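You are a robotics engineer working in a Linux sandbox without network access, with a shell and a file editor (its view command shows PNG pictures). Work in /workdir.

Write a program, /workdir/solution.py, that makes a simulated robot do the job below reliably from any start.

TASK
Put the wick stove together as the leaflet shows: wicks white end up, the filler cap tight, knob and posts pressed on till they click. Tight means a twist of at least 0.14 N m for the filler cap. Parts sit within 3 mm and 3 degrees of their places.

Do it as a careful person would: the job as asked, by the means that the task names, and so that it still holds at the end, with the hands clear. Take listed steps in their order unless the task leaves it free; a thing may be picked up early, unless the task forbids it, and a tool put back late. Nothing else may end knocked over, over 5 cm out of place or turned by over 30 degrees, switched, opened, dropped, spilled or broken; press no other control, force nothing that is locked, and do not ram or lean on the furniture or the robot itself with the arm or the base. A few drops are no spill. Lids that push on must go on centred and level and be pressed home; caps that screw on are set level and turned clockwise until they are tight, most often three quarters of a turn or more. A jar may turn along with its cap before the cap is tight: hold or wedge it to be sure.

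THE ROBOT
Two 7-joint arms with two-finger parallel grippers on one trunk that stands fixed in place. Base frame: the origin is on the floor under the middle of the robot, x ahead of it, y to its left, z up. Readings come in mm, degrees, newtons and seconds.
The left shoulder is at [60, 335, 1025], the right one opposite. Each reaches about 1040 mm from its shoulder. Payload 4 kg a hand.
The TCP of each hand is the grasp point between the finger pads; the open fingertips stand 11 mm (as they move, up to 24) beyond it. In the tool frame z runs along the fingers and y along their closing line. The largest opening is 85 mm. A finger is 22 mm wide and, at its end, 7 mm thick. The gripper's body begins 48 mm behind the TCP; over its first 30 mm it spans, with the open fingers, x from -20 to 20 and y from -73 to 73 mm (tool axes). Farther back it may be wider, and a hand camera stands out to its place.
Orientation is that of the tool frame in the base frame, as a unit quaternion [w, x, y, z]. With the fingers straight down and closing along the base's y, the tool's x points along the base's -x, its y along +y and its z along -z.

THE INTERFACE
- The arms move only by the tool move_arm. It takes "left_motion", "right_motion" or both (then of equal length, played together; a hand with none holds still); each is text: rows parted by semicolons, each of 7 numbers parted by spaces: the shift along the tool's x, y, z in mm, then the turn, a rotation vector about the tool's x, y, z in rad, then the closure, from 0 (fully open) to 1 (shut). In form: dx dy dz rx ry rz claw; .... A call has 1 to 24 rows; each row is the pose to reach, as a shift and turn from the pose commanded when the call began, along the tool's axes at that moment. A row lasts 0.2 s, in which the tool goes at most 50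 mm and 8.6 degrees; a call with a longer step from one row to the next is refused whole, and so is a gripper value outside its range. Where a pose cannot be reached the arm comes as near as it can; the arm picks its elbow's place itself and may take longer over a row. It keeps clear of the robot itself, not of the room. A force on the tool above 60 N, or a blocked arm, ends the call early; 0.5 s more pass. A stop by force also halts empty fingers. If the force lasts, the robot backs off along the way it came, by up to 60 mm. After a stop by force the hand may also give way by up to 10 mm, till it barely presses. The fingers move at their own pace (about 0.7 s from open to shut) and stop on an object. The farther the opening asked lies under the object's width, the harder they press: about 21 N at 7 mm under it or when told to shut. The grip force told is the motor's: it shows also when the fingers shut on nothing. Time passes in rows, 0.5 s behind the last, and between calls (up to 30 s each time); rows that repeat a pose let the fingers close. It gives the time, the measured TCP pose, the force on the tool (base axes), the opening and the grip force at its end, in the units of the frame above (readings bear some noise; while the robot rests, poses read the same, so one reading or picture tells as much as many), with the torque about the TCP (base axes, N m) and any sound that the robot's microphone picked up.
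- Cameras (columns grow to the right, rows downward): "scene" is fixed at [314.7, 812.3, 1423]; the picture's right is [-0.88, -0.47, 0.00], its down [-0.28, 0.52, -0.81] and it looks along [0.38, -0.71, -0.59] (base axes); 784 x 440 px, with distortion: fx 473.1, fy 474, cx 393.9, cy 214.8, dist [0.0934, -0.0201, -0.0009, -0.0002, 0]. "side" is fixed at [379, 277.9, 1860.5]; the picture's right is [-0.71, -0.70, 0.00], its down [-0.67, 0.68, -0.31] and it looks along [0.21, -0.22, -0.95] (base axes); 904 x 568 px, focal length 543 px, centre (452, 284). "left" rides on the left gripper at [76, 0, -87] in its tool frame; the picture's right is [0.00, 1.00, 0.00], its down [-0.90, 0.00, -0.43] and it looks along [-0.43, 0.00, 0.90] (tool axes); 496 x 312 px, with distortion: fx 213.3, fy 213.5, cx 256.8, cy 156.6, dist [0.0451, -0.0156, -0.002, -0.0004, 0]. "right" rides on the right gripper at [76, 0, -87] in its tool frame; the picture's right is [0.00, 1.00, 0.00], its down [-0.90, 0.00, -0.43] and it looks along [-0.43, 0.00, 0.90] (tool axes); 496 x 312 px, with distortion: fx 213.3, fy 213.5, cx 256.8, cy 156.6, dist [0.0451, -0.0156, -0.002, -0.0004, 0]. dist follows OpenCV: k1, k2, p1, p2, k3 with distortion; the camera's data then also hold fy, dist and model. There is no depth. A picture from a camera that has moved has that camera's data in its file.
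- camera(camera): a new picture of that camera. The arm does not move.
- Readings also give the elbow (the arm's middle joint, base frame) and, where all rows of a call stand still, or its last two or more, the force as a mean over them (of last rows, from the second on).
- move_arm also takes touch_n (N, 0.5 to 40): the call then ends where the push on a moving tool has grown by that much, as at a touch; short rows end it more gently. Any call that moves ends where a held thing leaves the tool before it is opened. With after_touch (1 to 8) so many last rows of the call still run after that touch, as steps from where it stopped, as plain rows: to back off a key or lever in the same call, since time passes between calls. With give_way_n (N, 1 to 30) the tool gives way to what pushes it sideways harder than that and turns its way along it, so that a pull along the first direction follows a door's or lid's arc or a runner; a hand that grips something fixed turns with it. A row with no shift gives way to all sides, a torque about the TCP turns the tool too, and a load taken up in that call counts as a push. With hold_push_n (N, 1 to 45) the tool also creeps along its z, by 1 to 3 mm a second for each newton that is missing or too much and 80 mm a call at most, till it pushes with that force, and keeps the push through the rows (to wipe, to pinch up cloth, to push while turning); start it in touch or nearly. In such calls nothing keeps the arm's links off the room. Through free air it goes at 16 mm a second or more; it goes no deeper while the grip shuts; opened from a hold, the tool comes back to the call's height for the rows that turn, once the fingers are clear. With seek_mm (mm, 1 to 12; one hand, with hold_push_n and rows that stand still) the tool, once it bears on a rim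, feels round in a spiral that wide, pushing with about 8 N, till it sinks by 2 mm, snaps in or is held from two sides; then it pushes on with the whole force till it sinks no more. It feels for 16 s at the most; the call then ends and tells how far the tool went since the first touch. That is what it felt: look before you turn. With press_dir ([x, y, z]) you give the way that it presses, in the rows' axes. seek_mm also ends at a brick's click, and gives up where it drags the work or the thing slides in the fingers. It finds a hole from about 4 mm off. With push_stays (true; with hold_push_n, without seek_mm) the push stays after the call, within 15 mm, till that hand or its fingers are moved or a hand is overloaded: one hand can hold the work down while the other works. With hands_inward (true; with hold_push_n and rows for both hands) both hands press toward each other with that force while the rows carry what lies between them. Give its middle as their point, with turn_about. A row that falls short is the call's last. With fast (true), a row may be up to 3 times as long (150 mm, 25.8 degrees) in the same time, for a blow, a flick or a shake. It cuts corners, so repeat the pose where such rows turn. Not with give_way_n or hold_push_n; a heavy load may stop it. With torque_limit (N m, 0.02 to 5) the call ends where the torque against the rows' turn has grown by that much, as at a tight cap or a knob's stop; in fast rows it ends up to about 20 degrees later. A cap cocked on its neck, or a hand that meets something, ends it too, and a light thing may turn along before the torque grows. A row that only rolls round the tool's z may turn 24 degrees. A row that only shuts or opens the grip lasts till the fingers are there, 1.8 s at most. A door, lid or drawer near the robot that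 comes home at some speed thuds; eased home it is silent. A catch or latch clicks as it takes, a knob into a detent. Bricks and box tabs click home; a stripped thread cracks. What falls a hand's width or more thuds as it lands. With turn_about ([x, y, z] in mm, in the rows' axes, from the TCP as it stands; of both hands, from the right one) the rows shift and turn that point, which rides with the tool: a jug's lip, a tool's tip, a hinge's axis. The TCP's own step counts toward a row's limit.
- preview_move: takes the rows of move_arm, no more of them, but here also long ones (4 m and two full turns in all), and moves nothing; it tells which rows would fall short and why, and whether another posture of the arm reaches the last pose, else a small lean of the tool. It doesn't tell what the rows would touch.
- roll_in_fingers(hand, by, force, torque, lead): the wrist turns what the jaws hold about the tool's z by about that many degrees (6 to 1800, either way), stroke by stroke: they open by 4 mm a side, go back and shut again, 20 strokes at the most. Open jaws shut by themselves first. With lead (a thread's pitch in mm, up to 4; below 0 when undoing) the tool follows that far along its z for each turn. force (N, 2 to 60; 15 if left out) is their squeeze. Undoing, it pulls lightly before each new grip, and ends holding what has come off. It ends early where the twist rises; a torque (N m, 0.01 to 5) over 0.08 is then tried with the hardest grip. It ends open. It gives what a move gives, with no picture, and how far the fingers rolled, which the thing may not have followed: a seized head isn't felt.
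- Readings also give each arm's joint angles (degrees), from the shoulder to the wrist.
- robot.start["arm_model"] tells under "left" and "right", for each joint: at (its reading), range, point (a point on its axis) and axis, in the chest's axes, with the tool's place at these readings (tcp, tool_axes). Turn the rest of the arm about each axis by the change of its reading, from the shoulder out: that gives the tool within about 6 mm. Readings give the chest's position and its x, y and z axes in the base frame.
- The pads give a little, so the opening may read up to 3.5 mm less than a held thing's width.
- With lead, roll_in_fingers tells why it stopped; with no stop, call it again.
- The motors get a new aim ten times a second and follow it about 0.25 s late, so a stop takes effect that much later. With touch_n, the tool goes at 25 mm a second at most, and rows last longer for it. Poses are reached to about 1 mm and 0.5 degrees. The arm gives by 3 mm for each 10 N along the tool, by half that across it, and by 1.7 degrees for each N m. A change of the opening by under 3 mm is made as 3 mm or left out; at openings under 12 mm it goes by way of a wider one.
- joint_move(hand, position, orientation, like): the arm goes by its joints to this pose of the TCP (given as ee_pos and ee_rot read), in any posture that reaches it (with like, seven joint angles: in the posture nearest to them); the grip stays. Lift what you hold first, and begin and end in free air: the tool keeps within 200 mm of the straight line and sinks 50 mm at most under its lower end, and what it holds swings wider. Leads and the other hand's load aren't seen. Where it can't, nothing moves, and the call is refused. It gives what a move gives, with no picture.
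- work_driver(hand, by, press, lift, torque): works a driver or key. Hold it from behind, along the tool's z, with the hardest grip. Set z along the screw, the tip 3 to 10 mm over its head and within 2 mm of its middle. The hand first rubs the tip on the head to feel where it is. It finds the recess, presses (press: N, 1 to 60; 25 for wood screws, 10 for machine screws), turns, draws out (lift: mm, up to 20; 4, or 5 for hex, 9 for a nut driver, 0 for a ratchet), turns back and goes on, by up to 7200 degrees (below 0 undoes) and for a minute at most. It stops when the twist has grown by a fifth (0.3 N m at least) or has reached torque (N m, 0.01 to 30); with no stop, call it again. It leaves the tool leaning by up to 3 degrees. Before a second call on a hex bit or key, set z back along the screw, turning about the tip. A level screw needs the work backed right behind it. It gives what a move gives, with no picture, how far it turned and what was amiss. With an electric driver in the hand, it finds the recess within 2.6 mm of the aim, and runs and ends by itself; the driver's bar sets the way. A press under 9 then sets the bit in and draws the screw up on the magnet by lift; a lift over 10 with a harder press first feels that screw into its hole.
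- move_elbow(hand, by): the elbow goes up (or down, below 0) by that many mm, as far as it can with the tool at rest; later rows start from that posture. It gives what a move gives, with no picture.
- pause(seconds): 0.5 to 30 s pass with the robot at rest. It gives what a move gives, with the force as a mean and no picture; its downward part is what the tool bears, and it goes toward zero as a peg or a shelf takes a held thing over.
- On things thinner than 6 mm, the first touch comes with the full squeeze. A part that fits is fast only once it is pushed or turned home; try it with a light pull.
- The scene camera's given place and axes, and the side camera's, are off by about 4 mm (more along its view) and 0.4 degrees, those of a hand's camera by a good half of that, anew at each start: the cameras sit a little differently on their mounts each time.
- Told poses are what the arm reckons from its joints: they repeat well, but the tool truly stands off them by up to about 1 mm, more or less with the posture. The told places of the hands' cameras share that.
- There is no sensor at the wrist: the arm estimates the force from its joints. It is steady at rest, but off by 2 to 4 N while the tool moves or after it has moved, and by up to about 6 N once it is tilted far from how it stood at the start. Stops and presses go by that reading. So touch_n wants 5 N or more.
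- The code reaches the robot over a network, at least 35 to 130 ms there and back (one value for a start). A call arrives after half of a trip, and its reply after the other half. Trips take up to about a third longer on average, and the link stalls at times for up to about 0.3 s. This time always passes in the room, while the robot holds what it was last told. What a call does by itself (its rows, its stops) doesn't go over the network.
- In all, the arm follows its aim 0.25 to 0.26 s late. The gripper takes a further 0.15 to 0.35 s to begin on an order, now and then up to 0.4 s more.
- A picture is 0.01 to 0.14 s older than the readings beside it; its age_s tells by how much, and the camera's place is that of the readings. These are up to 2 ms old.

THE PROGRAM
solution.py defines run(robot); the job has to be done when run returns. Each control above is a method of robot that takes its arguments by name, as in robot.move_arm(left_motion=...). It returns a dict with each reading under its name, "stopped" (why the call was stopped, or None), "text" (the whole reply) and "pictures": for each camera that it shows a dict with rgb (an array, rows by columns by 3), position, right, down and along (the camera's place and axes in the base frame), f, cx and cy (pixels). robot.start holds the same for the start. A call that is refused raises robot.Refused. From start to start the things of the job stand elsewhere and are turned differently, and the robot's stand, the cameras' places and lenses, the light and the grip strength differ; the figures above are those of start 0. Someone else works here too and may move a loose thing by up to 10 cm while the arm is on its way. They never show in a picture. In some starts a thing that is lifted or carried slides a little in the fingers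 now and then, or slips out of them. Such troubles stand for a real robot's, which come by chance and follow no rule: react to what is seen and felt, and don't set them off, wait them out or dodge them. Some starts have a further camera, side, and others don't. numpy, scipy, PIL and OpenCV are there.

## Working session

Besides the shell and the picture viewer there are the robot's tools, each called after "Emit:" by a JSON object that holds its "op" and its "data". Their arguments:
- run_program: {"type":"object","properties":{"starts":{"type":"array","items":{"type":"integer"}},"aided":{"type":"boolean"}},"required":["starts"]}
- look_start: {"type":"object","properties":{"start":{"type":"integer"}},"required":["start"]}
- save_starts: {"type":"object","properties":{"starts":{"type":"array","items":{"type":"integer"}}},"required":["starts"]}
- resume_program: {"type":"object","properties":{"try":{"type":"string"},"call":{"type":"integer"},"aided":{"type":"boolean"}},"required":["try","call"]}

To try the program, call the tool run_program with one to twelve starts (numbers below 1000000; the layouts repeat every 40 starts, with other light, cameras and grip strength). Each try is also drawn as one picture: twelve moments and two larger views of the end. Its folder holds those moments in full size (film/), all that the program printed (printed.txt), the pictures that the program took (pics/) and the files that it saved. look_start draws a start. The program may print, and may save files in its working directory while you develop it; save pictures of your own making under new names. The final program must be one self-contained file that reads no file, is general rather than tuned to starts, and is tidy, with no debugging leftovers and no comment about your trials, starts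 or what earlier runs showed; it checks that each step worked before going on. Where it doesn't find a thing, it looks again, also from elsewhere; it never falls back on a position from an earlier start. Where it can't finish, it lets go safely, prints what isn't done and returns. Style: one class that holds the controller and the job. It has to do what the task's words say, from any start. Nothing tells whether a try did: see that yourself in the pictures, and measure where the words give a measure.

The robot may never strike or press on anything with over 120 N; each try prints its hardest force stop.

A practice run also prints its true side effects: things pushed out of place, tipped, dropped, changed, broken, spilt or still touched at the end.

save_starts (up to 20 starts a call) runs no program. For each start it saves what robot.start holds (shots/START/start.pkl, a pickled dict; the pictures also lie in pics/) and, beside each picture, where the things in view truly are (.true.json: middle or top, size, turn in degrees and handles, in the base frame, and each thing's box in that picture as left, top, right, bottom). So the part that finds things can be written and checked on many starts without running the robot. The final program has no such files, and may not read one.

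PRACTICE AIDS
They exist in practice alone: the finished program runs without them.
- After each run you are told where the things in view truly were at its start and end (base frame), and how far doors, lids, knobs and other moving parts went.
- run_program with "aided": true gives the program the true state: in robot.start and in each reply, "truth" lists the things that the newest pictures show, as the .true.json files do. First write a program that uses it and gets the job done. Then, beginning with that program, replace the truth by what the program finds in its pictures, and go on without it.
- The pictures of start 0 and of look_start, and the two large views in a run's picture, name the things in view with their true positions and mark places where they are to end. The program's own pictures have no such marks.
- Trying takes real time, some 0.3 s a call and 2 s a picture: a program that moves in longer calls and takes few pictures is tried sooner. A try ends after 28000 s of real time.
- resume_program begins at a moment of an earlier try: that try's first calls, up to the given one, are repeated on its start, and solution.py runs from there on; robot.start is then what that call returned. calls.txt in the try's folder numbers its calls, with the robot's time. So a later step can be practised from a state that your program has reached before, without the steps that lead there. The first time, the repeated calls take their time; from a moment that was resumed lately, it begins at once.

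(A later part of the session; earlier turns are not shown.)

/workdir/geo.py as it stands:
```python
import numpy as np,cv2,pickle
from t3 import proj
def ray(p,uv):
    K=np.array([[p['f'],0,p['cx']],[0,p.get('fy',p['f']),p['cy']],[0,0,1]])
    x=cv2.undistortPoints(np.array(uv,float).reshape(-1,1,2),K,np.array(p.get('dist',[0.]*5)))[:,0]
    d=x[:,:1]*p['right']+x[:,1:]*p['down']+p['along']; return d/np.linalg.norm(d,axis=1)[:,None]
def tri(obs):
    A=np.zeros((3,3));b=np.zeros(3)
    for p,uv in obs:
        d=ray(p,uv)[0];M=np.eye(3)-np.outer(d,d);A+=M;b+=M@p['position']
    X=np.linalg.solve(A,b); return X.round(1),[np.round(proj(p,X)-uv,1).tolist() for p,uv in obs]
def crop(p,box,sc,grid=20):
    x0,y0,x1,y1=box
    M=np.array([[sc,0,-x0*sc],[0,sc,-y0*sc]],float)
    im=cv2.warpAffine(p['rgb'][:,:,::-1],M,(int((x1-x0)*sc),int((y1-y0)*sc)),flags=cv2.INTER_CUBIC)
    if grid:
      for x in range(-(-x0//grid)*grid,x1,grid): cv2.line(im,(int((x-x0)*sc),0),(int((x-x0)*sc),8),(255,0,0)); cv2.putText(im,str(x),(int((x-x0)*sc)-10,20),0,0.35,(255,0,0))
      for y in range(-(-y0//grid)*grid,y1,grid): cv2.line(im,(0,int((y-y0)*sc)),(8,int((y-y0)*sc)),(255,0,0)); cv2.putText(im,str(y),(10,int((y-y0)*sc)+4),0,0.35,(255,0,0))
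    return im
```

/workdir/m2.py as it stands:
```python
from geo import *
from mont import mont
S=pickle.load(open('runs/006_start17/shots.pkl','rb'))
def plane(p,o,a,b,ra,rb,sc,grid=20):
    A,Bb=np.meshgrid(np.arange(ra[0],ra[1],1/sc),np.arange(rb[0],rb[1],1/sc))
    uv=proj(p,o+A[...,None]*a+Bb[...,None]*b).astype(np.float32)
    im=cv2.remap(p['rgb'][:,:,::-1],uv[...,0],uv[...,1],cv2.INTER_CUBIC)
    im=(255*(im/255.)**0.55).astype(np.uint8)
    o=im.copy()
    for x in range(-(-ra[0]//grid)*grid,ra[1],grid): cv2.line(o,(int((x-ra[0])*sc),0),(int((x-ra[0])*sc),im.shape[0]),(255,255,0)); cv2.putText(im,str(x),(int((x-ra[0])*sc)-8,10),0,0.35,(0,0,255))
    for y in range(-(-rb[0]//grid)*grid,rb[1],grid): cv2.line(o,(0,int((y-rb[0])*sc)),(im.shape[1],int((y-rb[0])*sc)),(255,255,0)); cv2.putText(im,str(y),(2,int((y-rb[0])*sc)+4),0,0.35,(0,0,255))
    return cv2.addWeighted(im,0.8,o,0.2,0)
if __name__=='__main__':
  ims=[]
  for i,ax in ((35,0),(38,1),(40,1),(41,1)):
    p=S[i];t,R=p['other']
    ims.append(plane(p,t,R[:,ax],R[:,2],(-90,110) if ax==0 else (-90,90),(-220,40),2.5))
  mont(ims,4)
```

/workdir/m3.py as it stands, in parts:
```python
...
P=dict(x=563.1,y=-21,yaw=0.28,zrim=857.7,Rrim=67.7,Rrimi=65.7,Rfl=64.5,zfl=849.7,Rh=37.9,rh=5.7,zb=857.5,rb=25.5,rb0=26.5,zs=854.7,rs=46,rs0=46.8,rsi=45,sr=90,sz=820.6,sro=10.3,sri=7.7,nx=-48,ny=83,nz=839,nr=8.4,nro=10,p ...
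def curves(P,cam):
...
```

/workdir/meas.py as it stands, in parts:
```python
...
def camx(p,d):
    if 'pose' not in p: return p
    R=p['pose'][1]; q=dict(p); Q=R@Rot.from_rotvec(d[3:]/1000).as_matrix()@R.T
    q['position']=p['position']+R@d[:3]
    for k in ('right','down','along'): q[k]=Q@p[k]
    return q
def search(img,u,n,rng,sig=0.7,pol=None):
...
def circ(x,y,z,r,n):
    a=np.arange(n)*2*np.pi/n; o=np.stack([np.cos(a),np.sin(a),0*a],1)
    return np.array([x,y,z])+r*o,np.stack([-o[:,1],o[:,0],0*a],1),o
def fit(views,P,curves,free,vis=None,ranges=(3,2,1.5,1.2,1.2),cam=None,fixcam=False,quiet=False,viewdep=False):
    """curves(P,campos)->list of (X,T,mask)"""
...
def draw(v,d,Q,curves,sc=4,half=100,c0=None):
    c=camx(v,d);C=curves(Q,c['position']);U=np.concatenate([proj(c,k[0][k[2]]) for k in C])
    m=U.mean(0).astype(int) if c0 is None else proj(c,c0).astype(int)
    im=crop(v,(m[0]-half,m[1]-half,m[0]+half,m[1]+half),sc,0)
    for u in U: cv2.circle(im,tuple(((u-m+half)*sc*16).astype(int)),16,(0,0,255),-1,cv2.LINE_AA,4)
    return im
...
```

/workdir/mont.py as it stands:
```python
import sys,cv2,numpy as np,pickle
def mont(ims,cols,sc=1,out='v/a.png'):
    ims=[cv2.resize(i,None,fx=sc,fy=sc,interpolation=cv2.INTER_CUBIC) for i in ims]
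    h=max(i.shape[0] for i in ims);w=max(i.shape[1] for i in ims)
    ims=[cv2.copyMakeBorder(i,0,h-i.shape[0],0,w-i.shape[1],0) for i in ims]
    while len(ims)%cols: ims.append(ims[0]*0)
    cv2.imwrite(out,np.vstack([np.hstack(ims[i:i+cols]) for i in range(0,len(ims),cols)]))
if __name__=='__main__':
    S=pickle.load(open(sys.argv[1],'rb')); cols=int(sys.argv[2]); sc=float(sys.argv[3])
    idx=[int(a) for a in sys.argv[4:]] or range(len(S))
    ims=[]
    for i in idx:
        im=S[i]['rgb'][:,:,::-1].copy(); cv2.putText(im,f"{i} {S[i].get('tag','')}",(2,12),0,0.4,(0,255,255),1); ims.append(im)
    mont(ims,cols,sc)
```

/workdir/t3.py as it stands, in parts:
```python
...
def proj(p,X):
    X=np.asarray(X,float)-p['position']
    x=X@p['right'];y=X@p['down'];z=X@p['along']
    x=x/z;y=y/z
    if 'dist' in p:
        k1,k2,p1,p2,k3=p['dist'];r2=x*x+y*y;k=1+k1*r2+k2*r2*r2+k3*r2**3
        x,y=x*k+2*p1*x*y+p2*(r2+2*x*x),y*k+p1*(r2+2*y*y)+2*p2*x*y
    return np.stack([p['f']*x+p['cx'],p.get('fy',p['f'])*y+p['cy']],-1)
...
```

View /workdir/v/a.png

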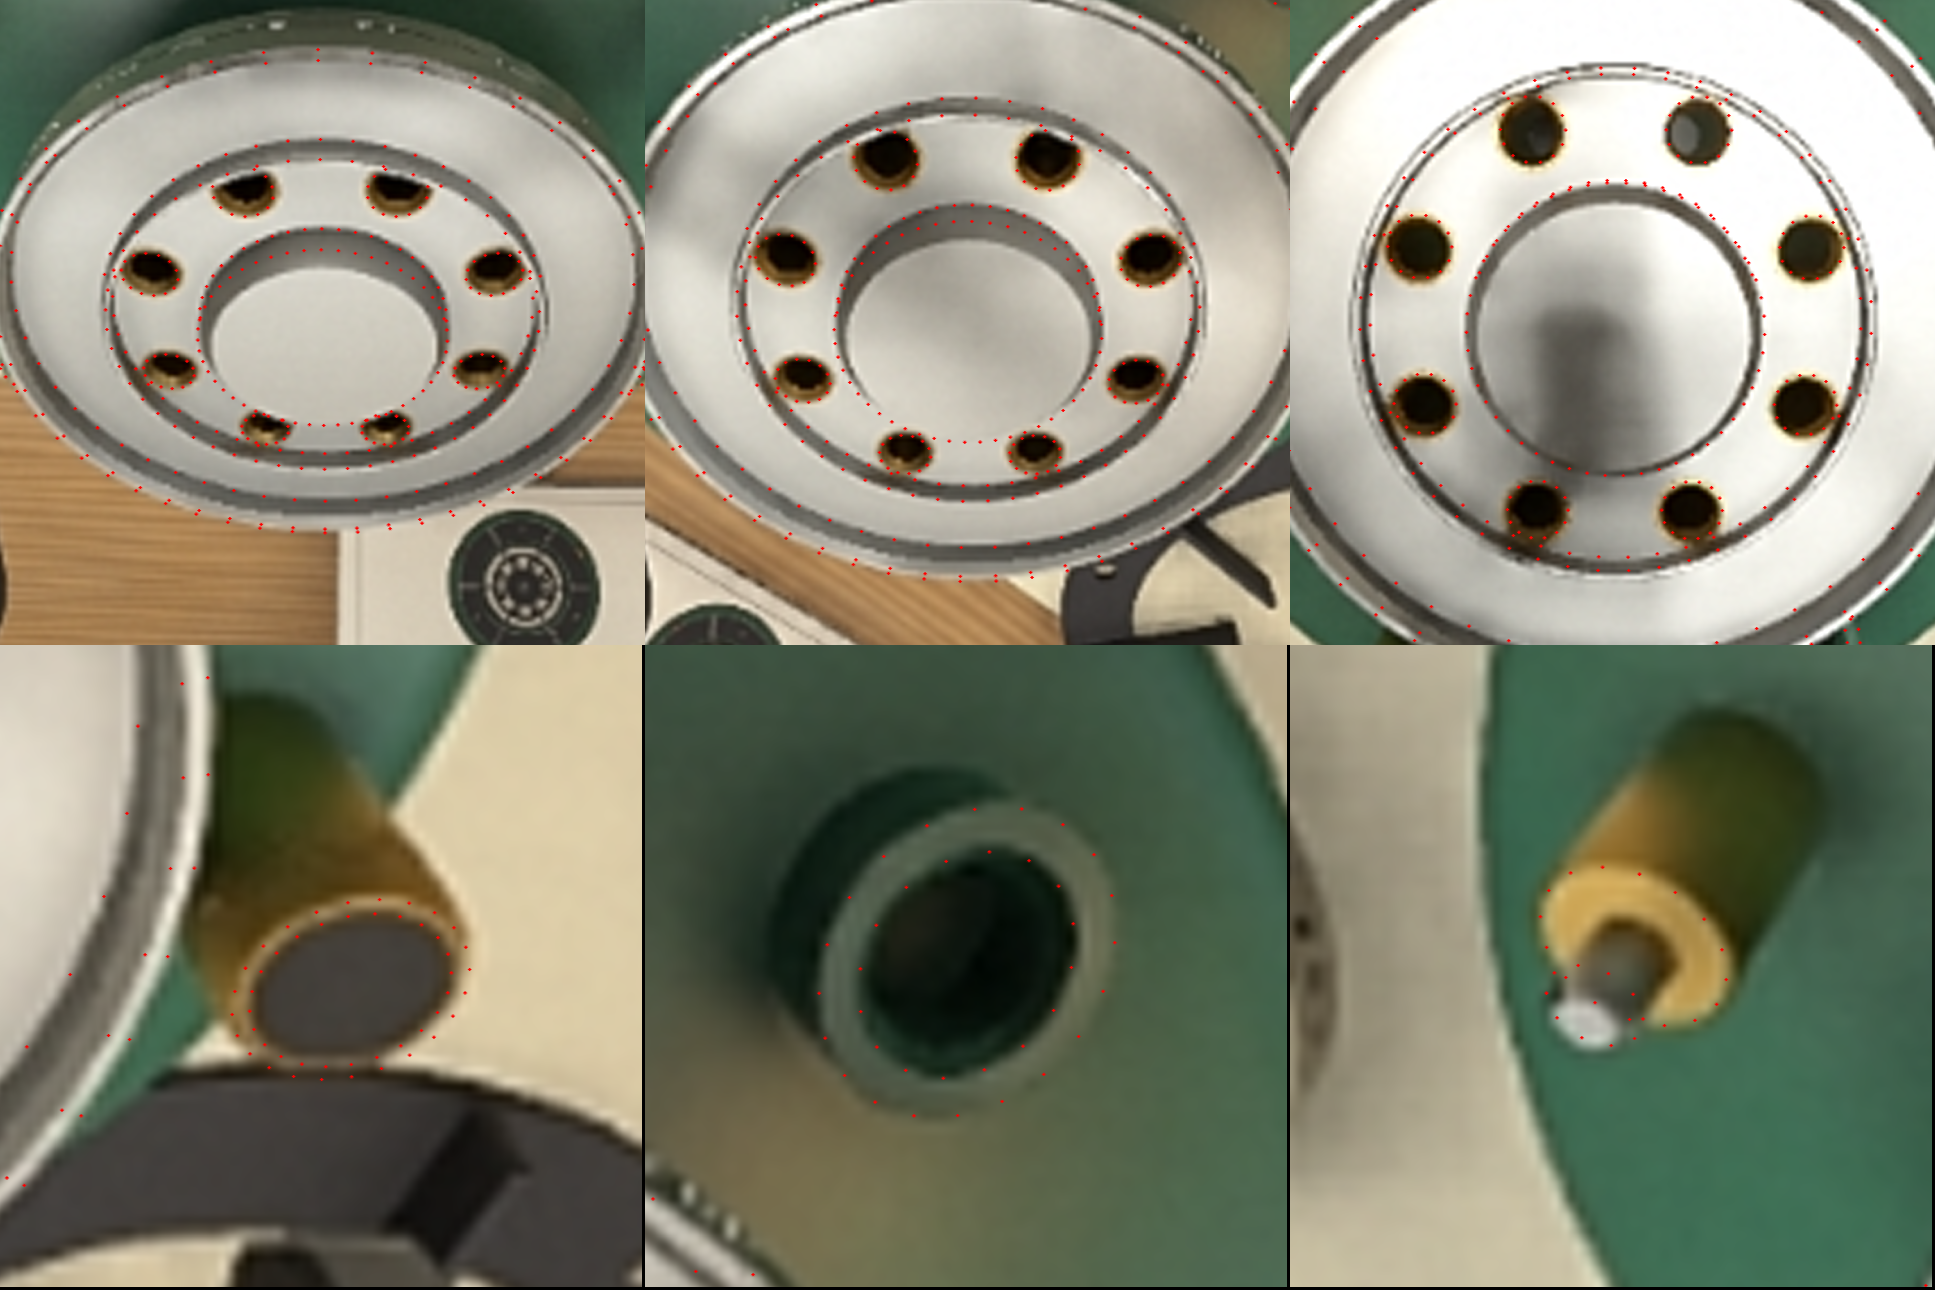

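```bash
cd /workdir; cat > m4.py <<'E'
from meas import *
S=pickle.load(open('runs/006_start17/shots.pkl','rb'))
def toolview(p):
    t,R=p['pose'];q=dict(p);q['position']=R.T@(p['position']-t)
    for k in ('right','down','along'): q[k]=R.T@p[k]
    q['pose']=(np.zeros(3),np.eye(3));return q
if __name__=='__main__':
  for i in (0,5,9,28): q=toolview(S[i]);print(q['position'].round(2),q['along'].round(4),q['right'].round(4),S[i]['width'])
  ims=[]
  d=np.array([-3.51,-0.04,3.96,6.21,0.89,-4.69])
  for i,box in ((28,(110,170,200,290)),(28,(320,170,410,290)),(30,(180,165,330,285)),(33,(210,165,300,285))):
    c=camx(toolview(S[i]),d);h=S[i]['width']/2;im=crop(c,box,6,0);im=(255*(im/255.)**0.6).astype(np.uint8)
    zt=24.3-57+np.sqrt(57**2-(h-6)**2);print(h,zt)
    for s in (-1,1):
      for x in (-11,11):
        for y in (h,h+7):
          for z in (zt,zt-37.5):
            u=proj(c,[x,s*y,z]);cv2.circle(im,tuple(((u-box[:2])*6).astype(int)),3,(0,0,255),-1)
    ims.append(im)
  cv2.imwrite('v/a.png',np.hstack(ims[:3]))
E
python3 m4.py
```

```text
[ 75.4    0.15 -87.8 ] [-0.4306 -0.0018  0.9025] [-7.0e-04  1.0e+00  1.6e-03] 85.1
[ 75.8    0.26 -88.09] [-0.4278 -0.0012  0.9039] [-5.0e-04  1.0e+00  1.1e-03] 85.1
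[ 75.83   0.09 -87.87] [-0.4299  0.0012  0.9029] [ 1.2e-03  1.0e+00 -7.0e-04] 85.1
[ 7.578e+01 -3.000e-02 -8.815e+01] [-0.4301  0.0013  0.9027] [ 4.0e-04  1.0e+00 -1.2e-03] 85.1
42.55 11.038970038170767
42.55 11.038970038170767
17.15 23.19881483537911
0.0 23.98333088307355
```

View /workdir/v/a.png

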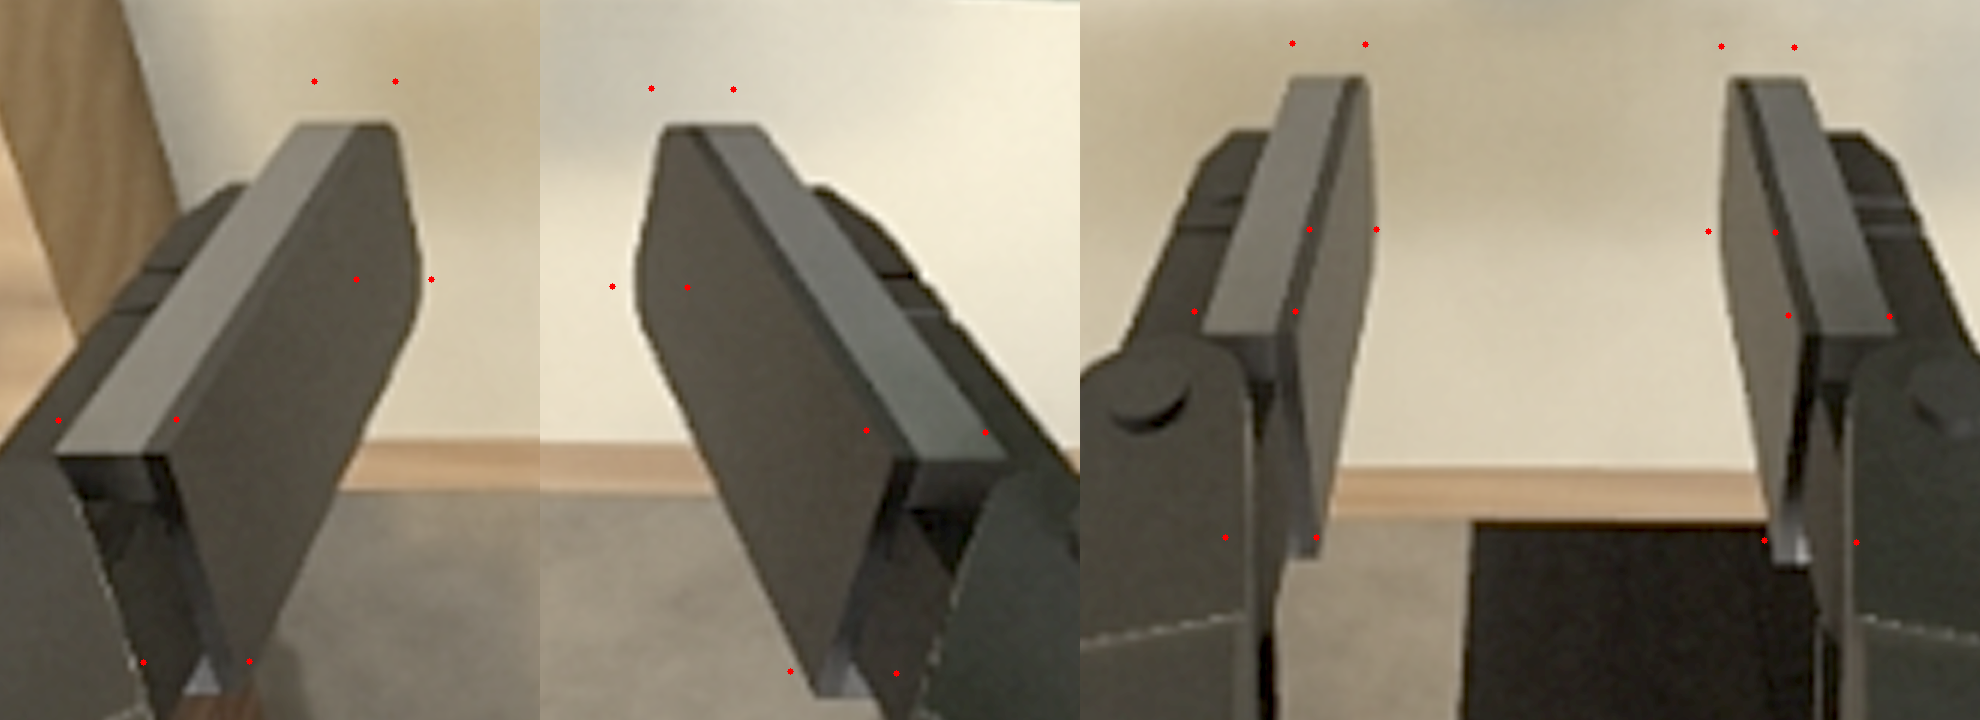

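```bash
cd /workdir; cat > m5.py <<'E'
from meas import *
from m4 import toolview
import m3
S=pickle.load(open('runs/006_start17/shots.pkl','rb'))
def seg(a,b,n=8):
    a,b=np.array(a,float),np.array(b,float);return a+np.linspace(0,1,n)[:,None]*(b-a),np.tile((b-a)/np.linalg.norm(b-a),(n,1))
def fing(h,rho=3,th=7.4,z0=10.7):
    zt=z0-44+np.sqrt(57.49**2-(h-5.7)**2);C=[]
    for s in (-1,1):
        C+=[seg([-11,s*h,zt-33],[-11,s*h,zt-6],14),seg([-7,s*h,zt],[7,s*h,zt],10),seg([11-rho*.25,s*(h+2),zt-rho*.33],[11-rho*.25,s*(h+th-1.5),zt-rho*.33],6),
            seg([11,s*(h+th),zt-5],[11,s*(h+th),zt-30],12),seg([11,s*(h+2),zt-37.5],[11,s*(h+th-1),zt-37.5],6)]
    return np.concatenate([c[0] for c in C]),np.concatenate([c[1] for c in C])
A=np.array([-np.sin(np.radians(25.5)),0,np.cos(np.radians(25.5))])
def tv(p):
    q=dict(p);q.update(position=np.array([75.7,0,-88.]),along=A,right=np.array([0,1.,0]),down=np.cross(A,[0,1.,0]),pose=(np.zeros(3),np.eye(3)));return q
if __name__=='__main__':
  V=[tv(S[i]) for i in (28,29,30,31)]
  x=np.array([-3.5,0,1,0,0,0,3,7.4])
  for rng in (4,3,2,1.5,1.2,1):
    obs=[]
    for v in V:
        c=camx(v,x[:6]);X,T=fing(v['width']/2,*x[6:]);u=proj(c,X);t=proj(c,X+.1*T)-u;t/=np.linalg.norm(t,axis=1)[:,None];n=np.stack([t[:,1],-t[:,0]],1)
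        o,m=search(v['rgb'].astype(np.float32),u,n,rng);obs.append((m>3,u+o[:,None]*n,n))
    def res(x): return np.concatenate([x[3:6]/4*.5]+[((proj(camx(v,x[:6]),fing(v['width']/2,*x[6:])[0])-e)*n).sum(1)[ok] for v,(ok,e,n) in zip(V,obs)])
    s=least_squares(res,x,loss='cauchy',f_scale=.4);x=s.x;print(x.round(2),np.median(np.abs(s.fun)))
  ims=[]
  for v,box in ((V[0],(110,170,200,290)),(V[0],(320,170,410,290)),(V[2],(180,165,330,285))):
    im=crop(v,box,6,0);im=(255*(im/255.)**0.6).astype(np.uint8)
    for u in proj(camx(v,x[:6]),fing(v['width']/2,*x[6:])[0]): cv2.circle(im,tuple(((u-box[:2])*6).round().astype(int)),2,(0,0,255),-1)
    ims.append(im)
  cv2.imwrite('v/a.png',np.hstack(ims))
  Q,d=pickle.load(open('stove17.pkl','rb'))
  def cv(P,cam): return [(X+[0,0,P['dz']],T,o) for X,T,o in m3.curves(P,None if cam is None else cam-[0,0,P['dz']])]
  for i in range(14):
    R,_=fit([S[i]],{**Q,'dz':0},cv,['x','y','yaw','dz'],cam=x[:6],fixcam=True,ranges=(4,3,2,1.2,1),quiet=True)
    print(S[i]['tag'],[round(float(R[k]),2) for k in ('x','y','dz','yaw')])
E
time python3 m5.py
```

```text
[-3.6  -0.27  5.87  3.12  0.16 -0.01 -4.78  6.53] 0.11013945187649421
[-3.5  -0.24  6.03  3.93 -0.87 -0.39 -5.13  6.51] 0.07889035887568674
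[-3.5  -0.24  6.02  3.99 -0.82 -0.37 -5.12  6.51] 0.07423076301035425
[-3.5  -0.24  6.02  3.98 -0.82 -0.38 -5.11  6.51] 0.07484842865530297
[-3.49 -0.23  6.03  4.02 -0.91 -0.31 -5.09  6.51] 0.087766924601408
[-3.5  -0.24  6.02  3.98 -0.82 -0.37 -5.11  6.51] 0.07583424186658774
st 0 25 [563.73, -21.07, -1.94, 0.07]
st 0 45 [563.69, -20.8, -1.82, 0.14]
st 0 10 [562.22, -21.44, -2.52, -0.05]
st 45 35 [563.41, -20.69, -2.19, 0.05]
st 90 25 [563.67, -20.52, -1.92, 0.15]
st 90 10 [562.96, -21.06, -2.02, 0.03]
st 135 20 [563.09, -20.95, -1.91, 0.04]
st 180 25 [562.78, -21.04, -1.33, -0.01]
st 180 10 [563.54, -20.85, -2.04, 0.08]
st 180 0 [563.64, -20.64, -1.8, 0.07]
st 180 0 [563.74, -20.82, -1.66, 0.06]
st 225 20 [563.05, -21.06, -2.05, -0.03]
st 270 25 [562.92, -21.93, -1.07, -0.16]
st 270 10 [562.6, -21.33, -1.99, -0.04]
real	0m4.548s
user	0m4.516s
sys	0m0.122s
```

View /workdir/v/a.png

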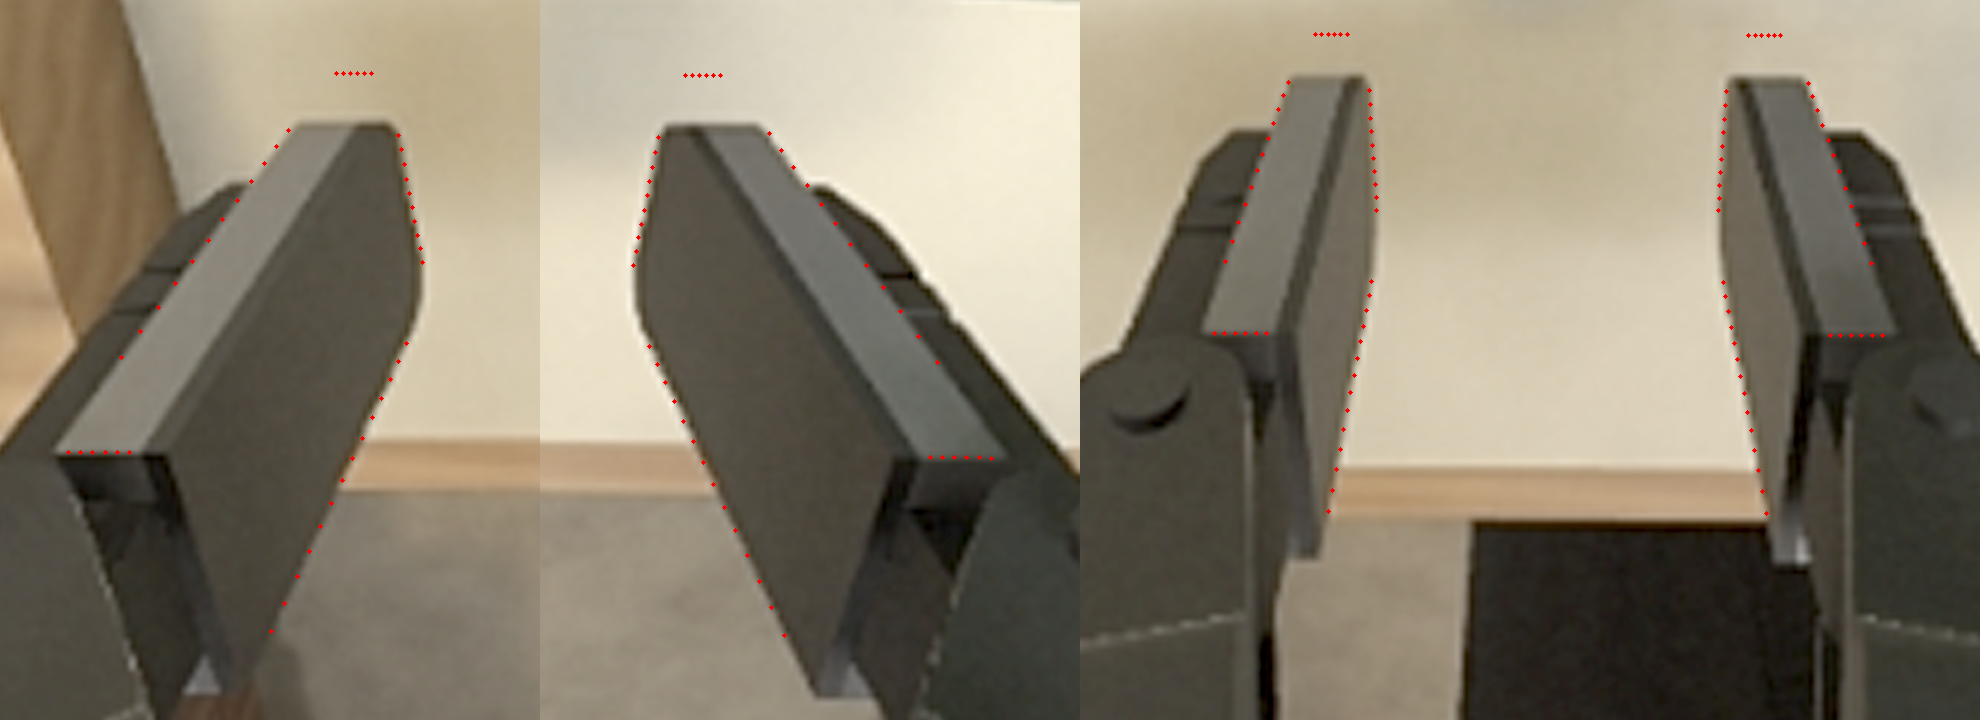

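```bash
cd /workdir; cat > m6.py <<'E'
from meas import *
from m5 import tv,fing
def calib(V):
    V=[tv(v) for v in V]
    x=np.zeros(6)
    for rng in (12,10,8,6,4,3,2,1.5,1.2,1):
        obs=[]
        for v in V:
            c=camx(v,x[:6]);X,T=fing(v['width']/2,5.5,6.5);u=proj(c,X);t=proj(c,X+.1*T)-u;t/=np.linalg.norm(t,axis=1)[:,None];n=np.stack([t[:,1],-t[:,0]],1)
            o,m=search(v['rgb'].astype(np.float32),u,n,rng);obs.append((m>3,u+o[:,None]*n,n))
        def res(x): return np.concatenate([x[3:6]/4*1]+[((proj(camx(v,x[:6]),fing(v['width']/2,5.5,6.5)[0])-e)*n).sum(1)[ok] for v,(ok,e,n) in zip(V,obs)])
        s=least_squares(res,x,loss='cauchy',f_scale=max(.4,rng/5));x=s.x
    return x,np.median(np.abs(s.fun))
def fixed(S,start):
    """views with calibrated cameras"""
    st=pickle.load(open(f'shots/{start}/start.pkl','rb'));out=[];D={}
    for h in ('left','right'):
        V=[v for v in S if v['cam']==h and v['width']>84]
        if not V: continue
        x,m=calib(V[:8]);told=np.median([v['pose'][1].T@(v['position']-v['pose'][0]) for v in V],0)
        print(h,x.round(2),m,told.round(2));x[:3]+=np.array([75.7,0,-88])-told;D[h]=x
    for v in S:
        q=camx(v,D[v['cam']]);out.append(q)
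    return out
if __name__=='__main__':
  for f,s in (('runs/006_start17/shots.pkl',17),('runs/005_start10/shots.pkl',10),('runs/004_start0/shots.pkl',0)):
    pickle.dump(fixed(pickle.load(open(f,'rb')),s),open(f'cal{s}.pkl','wb'))
E
python3 m6.py; cat > m7.py <<'E'
from m2 import *
S10=pickle.load(open('cal10.pkl','rb'));S17=pickle.load(open('cal17.pkl','rb'));S0=pickle.load(open('cal0.pkl','rb'))
def side(p,c,r,h,sc):
    # picture rectified onto the upright plane through the part's axis that faces the camera
    c=np.array(c,float);d=p['position']-c;a=np.array([-d[1],d[0],0]);a/=np.linalg.norm(a)
    return plane(p,c,a,np.array([0,0,-1.]),(-r,r),(-h,20 if h<120 else -h+80),sc,10)
if __name__=='__main__':
  mont([side(S10[17],[450,-434,742],45,110,5),side(S10[17],[504,-370,742],45,180,5),side(S10[17],[431,-292,742],45,50,5),side(S10[20],[657,-214,742],60,115,4),
  side(S10[9],[384,234,742],45,80,5),side(S10[13],[443,391,742],28,35,8),side(S10[16],[558,-224,742],28,35,8),side(S17[30],[424,198,742],45,80,5)],4)
E
python3 m7.py
```

```text
left [-3.38 -0.18  6.16  4.27 -2.51 -0.01] 0.06424843972833111 [ 7.578e+01 -7.000e-02 -8.787e+01]
right [-1.25 -0.86  2.29 -2.87 -1.17 -1.35] 0.06741679167576392 [ 7.561e+01  3.000e-02 -8.605e+01]
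left [-2.9   0.06  3.02 -4.4  -2.42 -1.14] 0.15922491836724112 [ 7.550e+01 -2.000e-02 -8.771e+01]
right [ 0.77 -0.24 -0.35  0.7   1.53 -1.81] 0.06272656585339512 [ 75.85  -0.14 -86.22]
left [-0.48 -2.02 -0.56  2.31 -3.27  0.17] 0.06719056068438943 [ 7.558e+01  7.000e-02 -8.775e+01]
```

View /workdir/v/a.png

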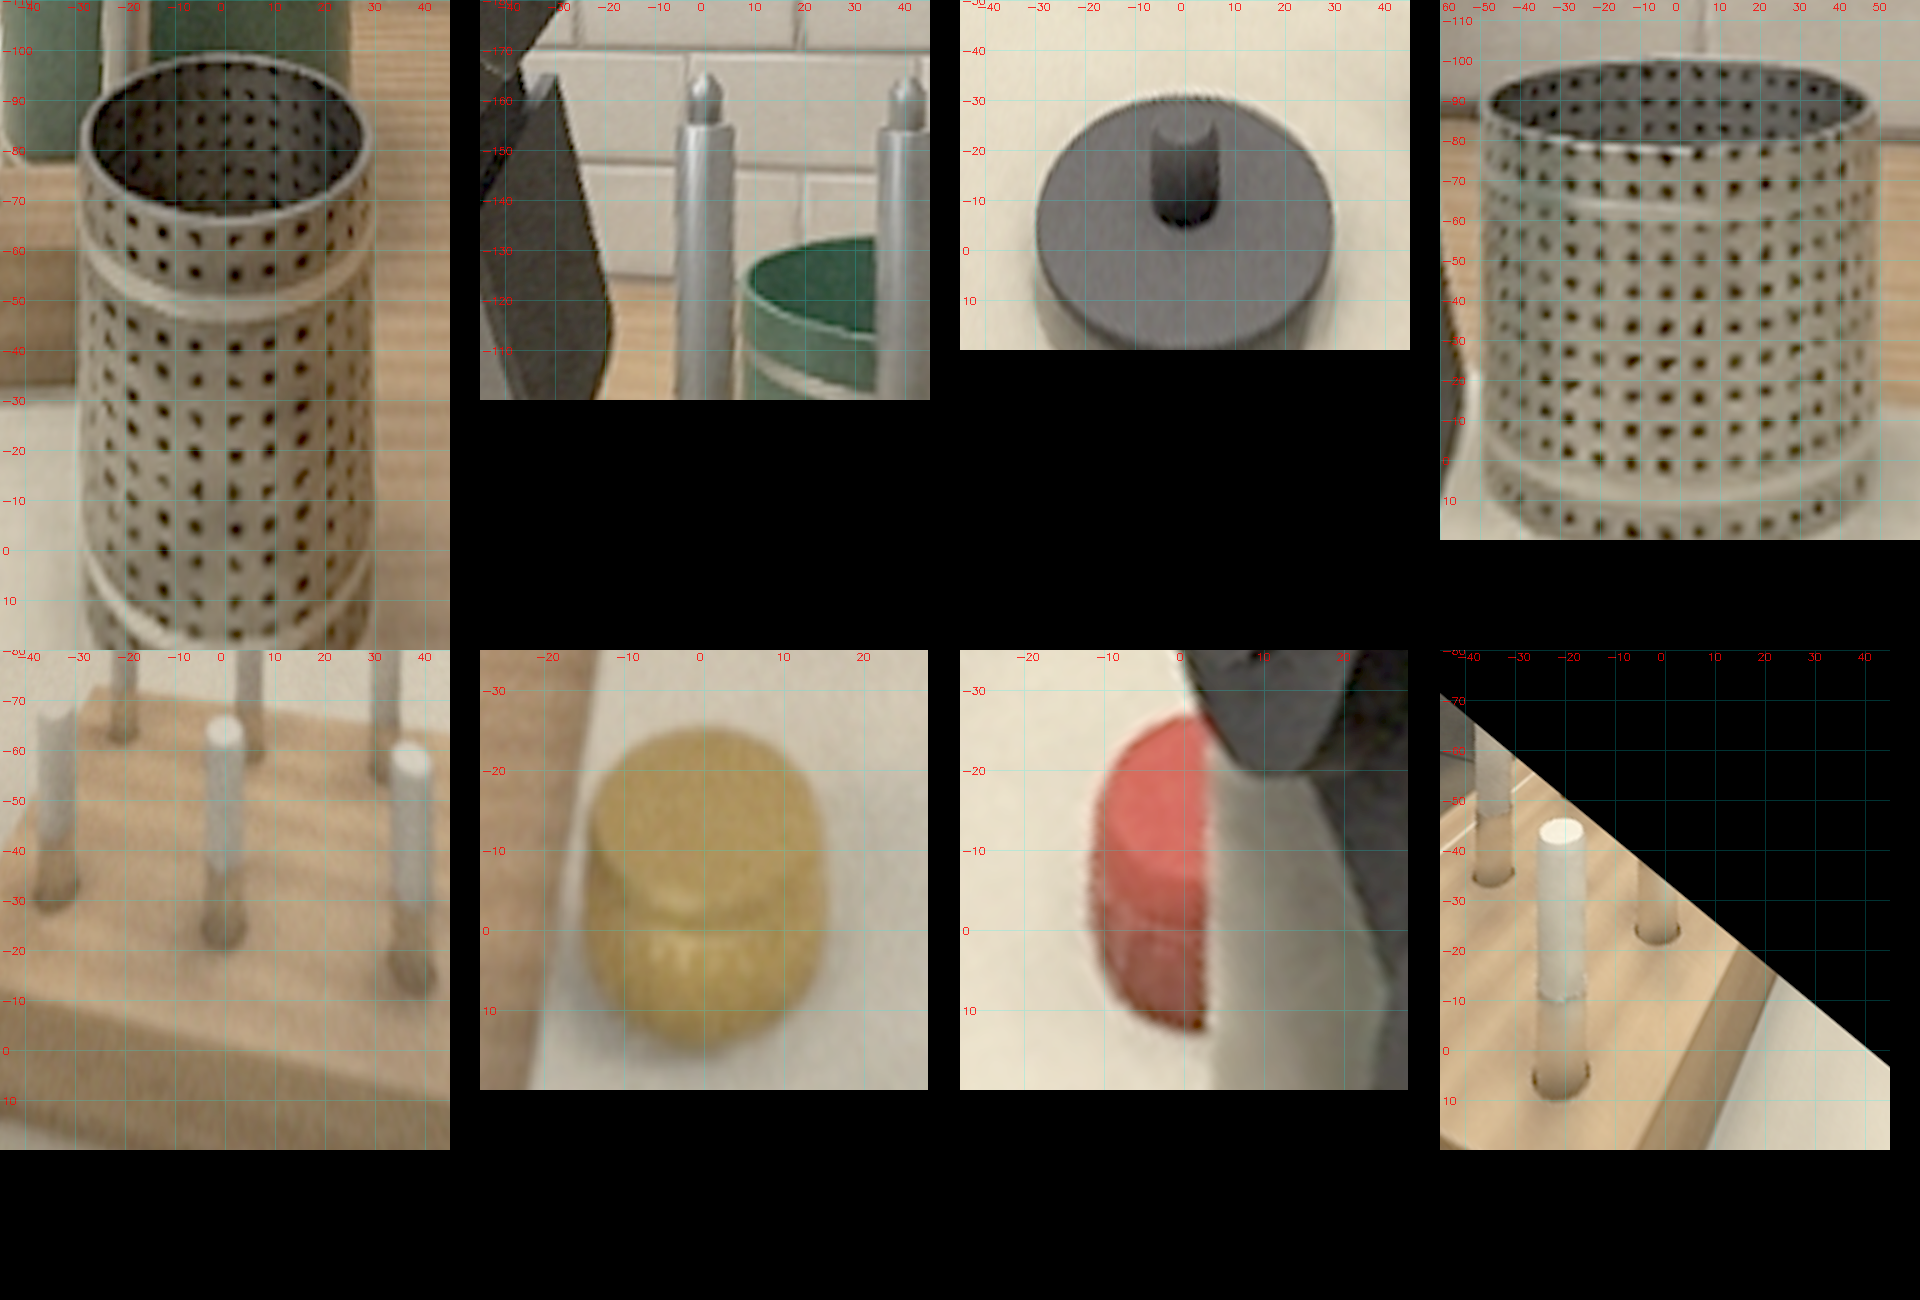

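```bash
cd /workdir; cat > m8.py <<'E'
from meas import *
import m3
S10=pickle.load(open('cal10.pkl','rb'));S17=pickle.load(open('cal17.pkl','rb'));S0=pickle.load(open('cal0.pkl','rb'))
def seg(a,b,n=8):
    a,b=np.array(a,float),np.array(b,float);return a+np.linspace(.08,.92,n)[:,None]*(b-a),np.tile((b-a)/np.linalg.norm(b-a),(n,1)),np.ones(n,bool)
Z=742
def pan(P,cam):
    x,y=P['x'],P['y'];C=[]
    for r,s in (('ro',1),('ri',-1)):
        X,T,o=circ(x,y,Z+P['zt'],P[r],60);C.append((X,T,np.ones(60,bool) if cam is None else s*((cam-X)*o).sum(1)<0))
        X,T,o=circ(x,y,Z+P['z0'],P[r],60);C.append((X,T,np.ones(60,bool) if cam is None else s*((cam-X)*o).sum(1)>0))
    for k in range(3):
        a=np.radians(P['yaw']+120*k);X,T,o=circ(x+P['Rh']*np.cos(a),y+P['Rh']*np.sin(a),Z+P['zt'],P['rh'],12);C.append((X,T,np.ones(12,bool) if cam is None else ((cam-X)*o).sum(1)>0))
    for k in range(6):
        a=np.radians(P['yaw']+P['df']+60*k);e=np.array([np.cos(a),np.sin(a),0]);n=np.array([-e[1],e[0],0]);c=np.array([x,y,Z])
        for s in (-1,1):
            for z,sg in ((P['zf'],-1),(P['zf0'],1)):
                X,T,o=seg(c+e*P['f0']+s*n*P['ft']+[0,0,z],c+e*66+s*n*P['ft']+[0,0,z]);C.append((X,T,o if cam is None else sg*s*((cam-X)@n)>0))
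        X,T,o=seg(c+e*P['f0']+[0,0,P['zf0']+2],c+e*P['f0']+[0,0,P['zf']-2],4);C.append((X,T,o if cam is None else np.abs((cam-X)@n)>np.abs((cam-X)@e)))
    return C
V=[S10[i] for i in (10,11,6,7)]
P=dict(x=615,y=261,yaw=44,ro=104,ri=70,zt=3,z0=0,Rh=90,rh=4.5,df=30,f0=33,ft=1.5,zf=20,zf0=3)
best=[]
for y in range(-16,104,30):
    best.append(fit(V,{**P,'yaw':y},pan,['x','y','yaw'],fixcam=True,ranges=(4,3,2))[0])
Q,d=fit(V,{**P,'yaw':-16},pan,[k for k in P],fixcam=True,ranges=(4,3,2,1.5,1.2))
mont([draw(v,d,Q,pan,3,120) for v in V[:2]],2)
E
python3 m8.py
```

```text
cam [0. 0. 0. 0. 0. 0.] med 0.5 468 {'x': 614.68, 'y': 261.35, 'yaw': -17.03}
cam [0. 0. 0. 0. 0. 0.] med 0.377 677 {'x': 614.56, 'y': 261.32, 'yaw': 14.62}
cam [0. 0. 0. 0. 0. 0.] med 0.505 467 {'x': 614.74, 'y': 261.35, 'yaw': 42.53}
cam [0. 0. 0. 0. 0. 0.] med 0.37 619 {'x': 614.54, 'y': 261.32, 'yaw': 74.64}
cam [0. 0. 0. 0. 0. 0.] med 0.174 453 {'x': 614.33, 'y': 261.3, 'yaw': -16.77, 'ro': 103.81, 'ri': 72.68, 'zt': 3.22, 'z0': 0.34, 'Rh': 90.46, 'rh': 4.22, 'df': 30.34, 'f0': 33.24, 'ft': 2.58, 'zf': 20.21, 'zf0': 3.72}
```

View /workdir/v/a.png

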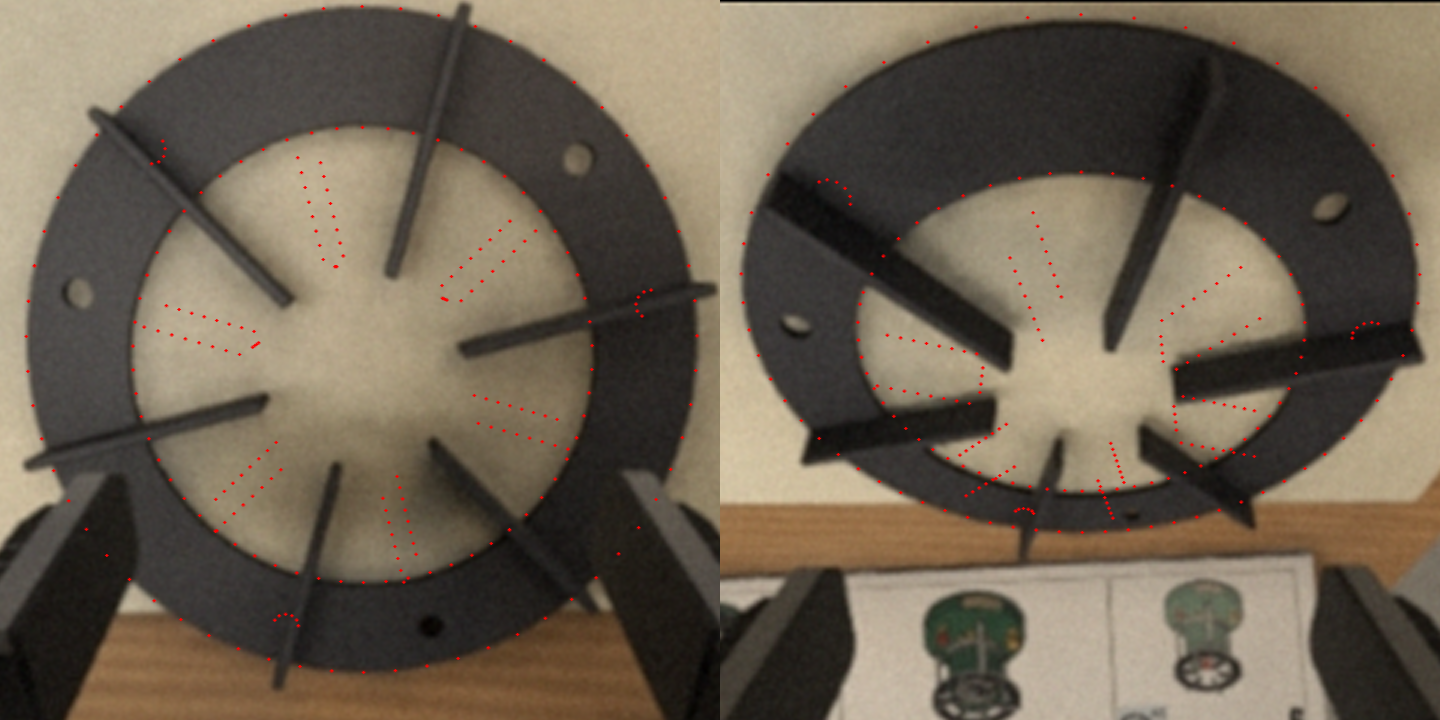

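```bash
cd /workdir; python3 - <<'E'
s=open('m8.py').read()
i=s.index("best=[]")
s=s[:i]+'''
def cyl(x,y,r,z0,z1,cam,tube=False,ends=(0,1)):
    C=[];cam=np.array(cam);d=cam[:2]-[x,y];a0=np.arctan2(d[1],d[0]);b=np.arccos(min(1,r/np.linalg.norm(d)))
    if 1 in ends: X,T,o=circ(x,y,z1,r,40);C.append((X,T,np.ones(40,bool)))
    if 0 in ends: X,T,o=circ(x,y,z0,r,40);C.append((X,T,((cam-X)*o).sum(1)>0))
    for s in (-1,1):
        p=[x+r*np.cos(a0+s*b),y+r*np.sin(a0+s*b)];X,T,o=seg(p+[z0],p+[z1]);C.append((X,T,o&(b>0.3)))
    return C
def box(P,cam):
    C=[];c=np.array([P['x'],P['y'],0])
    for ax in (0,1):
        for s in (-1,1):
            n=np.zeros(3);n[ax]=s;t=np.zeros(3);t[1-ax]=P['h%d'%(1-ax)];m=c+n*P['h%d'%ax]
            C.append(seg(m-t+[0,0,Z+P['z1']],m+t+[0,0,Z+P['z1']],20))
            X,T,o=seg(m-t+[0,0,Z+P['z0']],m+t+[0,0,Z+P['z0']],20);C.append((X,T,o if cam is None else (cam-X)@n>20))
    return C
if __name__=='__main__':
  ims=[]
  def do(name,V,P,f,free=None,half=60,**k):
    print(name,end=' ');Q,d=fit(V,P,f,free or list(P),fixcam=True,ranges=k.pop('ranges',(3,2,1.5,1.2)),**k);ims.extend(draw(v,d,Q,f,200/half,half) for v in V[:2]);return Q
  do('pan',V+[S17[7],S17[9]][:0],{**P,'yaw':14.6,'ri':72.7,'ft':2},pan,half=120)
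  do('wickblock',[S10[8],S10[9],S10[12]],dict(x=404,y=216,h0=36,h1=72,z0=0,z1=24),box,half=110,ranges=(8,6,4,2,1.5))
  do('postblock',[S10[19],S10[20],S10[21],S10[16]],dict(x=504,y=-370,h0=17,h1=60,z0=0,z1=30),box,half=70,ranges=(8,6,4,2,1.5))
  do('spreader',[S10[16],S10[17],S10[19],S10[20]],dict(x=431,y=-292,r=29.5,z0=5,z1=8,k=5.5,zk=26),lambda P,c:cyl(P['x'],P['y'],P['r'],Z+P['z0'],Z+P['z1'],c)+cyl(P['x'],P['y'],P['k'],Z+P['z1'],Z+P['zk'],c),viewdep=True,half=40)
  do('inner',[S10[16],S10[17],S10[19],S10[20]],dict(x=450,y=-434,r=29,ri=27.5,z0=0,z1=85),lambda P,c:cyl(P['x'],P['y'],P['r'],Z+P['z0'],Z+P['z1'],c)+[circ(P['x'],P['y'],Z+P['z1'],P['ri'],40)[:2]+(np.ones(40,bool),)],viewdep=True)
  do('outer',[S10[22],S10[20],S10[21]],dict(x=657,y=-214,r=49,ri=47.5,z0=0,z1=90),lambda P,c:cyl(P['x'],P['y'],P['r'],Z+P['z0'],Z+P['z1'],c)+[circ(P['x'],P['y'],Z+P['z1'],P['ri'],40)[:2]+(np.ones(40,bool),)],viewdep=True)
  do('shield',[S10[21],S10[22],S10[19]],dict(x=595,y=-422,r=64,z0=0,z1=105),lambda P,c:cyl(P['x'],P['y'],P['r'],Z+P['z0'],Z+P['z1'],c),viewdep=True,half=90)
  do('knob',[S10[23],S10[22],S10[21],S10[1],S10[5]],dict(x=558,y=-224,r=12.5,z0=0,z1=17),lambda P,c:cyl(P['x'],P['y'],P['r'],Z+P['z0'],Z+P['z1'],c),viewdep=True,half=25)
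  do('cap',[S10[12],S10[13],S10[8],S10[9]],dict(x=443,y=391,r=15,z0=0,z1=16),lambda P,c:cyl(P['x'],P['y'],P['r'],Z+P['z0'],Z+P['z1'],c),viewdep=True,half=30)
  do('tank',[S17[i] for i in (0,7,4,9,10,12,1)],dict(x=563.2,y=-21,r=114,z1=55),lambda P,c:[circ(P['x'],P['y'],Z+P['z1'],P['r'],60)[:2]+(np.ones(60,bool),)],half=130,ranges=(6,4,3,2))
  mont(ims,5)
'''
open('m8.py','w').write(s)
E
python3 m8.py
```

```text
pan cam [0. 0. 0. 0. 0. 0.] med 0.188 715 {'x': 614.42, 'y': 261.22, 'yaw': 14.64, 'ro': 103.82, 'ri': 72.73, 'zt': 3.27, 'z0': 0.28, 'Rh': 89.85, 'rh': 4.23, 'df': 30.0, 'f0': 30.01, 'ft': 1.79, 'zf': 19.11, 'zf0': 5.01}
wickblock cam [0. 0. 0. 0. 0. 0.] med 0.146 223 {'x': 403.62, 'y': 216.33, 'h0': 35.78, 'h1': 69.93, 'z0': 0.08, 'z1': 24.73}
postblock cam [0. 0. 0. 0. 0. 0.] med 0.243 317 {'x': 505.2, 'y': -370.87, 'h0': 15.84, 'h1': 56.14, 'z0': -2.1, 'z1': 34.49}
spreader cam [0. 0. 0. 0. 0. 0.] med 0.25 499 {'x': 432.16, 'y': -292.48, 'r': 29.58, 'z0': 5.79, 'z1': 8.32, 'k': 5.35, 'zk': 24.76}
inner cam [0. 0. 0. 0. 0. 0.] med 0.292 323 {'x': 451.01, 'y': -434.93, 'r': 27.31, 'ri': 27.26, 'z0': -2.55, 'z1': 84.73}
outer cam [0. 0. 0. 0. 0. 0.] med 0.208 213 {'x': 658.46, 'y': -214.6, 'r': 47.4, 'ri': 47.41, 'z0': -1.17, 'z1': 90.55}
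shield cam [0. 0. 0. 0. 0. 0.] med 0.21 124 {'x': 596.47, 'y': -423.56, 'r': 64.06, 'z0': -0.31, 'z1': 104.84}
knob cam [0. 0. 0. 0. 0. 0.] med 0.221 307 {'x': 559.4, 'y': -224.46, 'r': 12.88, 'z0': -0.79, 'z1': 13.07}
cap cam [0. 0. 0. 0. 0. 0.] med 0.194 189 {'x': 442.72, 'y': 390.92, 'r': 13.75, 'z0': -0.89, 'z1': 16.07}
tank cam [0. 0. 0. 0. 0. 0.] med 0.207 393 {'x': 563.19, 'y': -20.94, 'r': 116.41, 'z1': 57.29}
```

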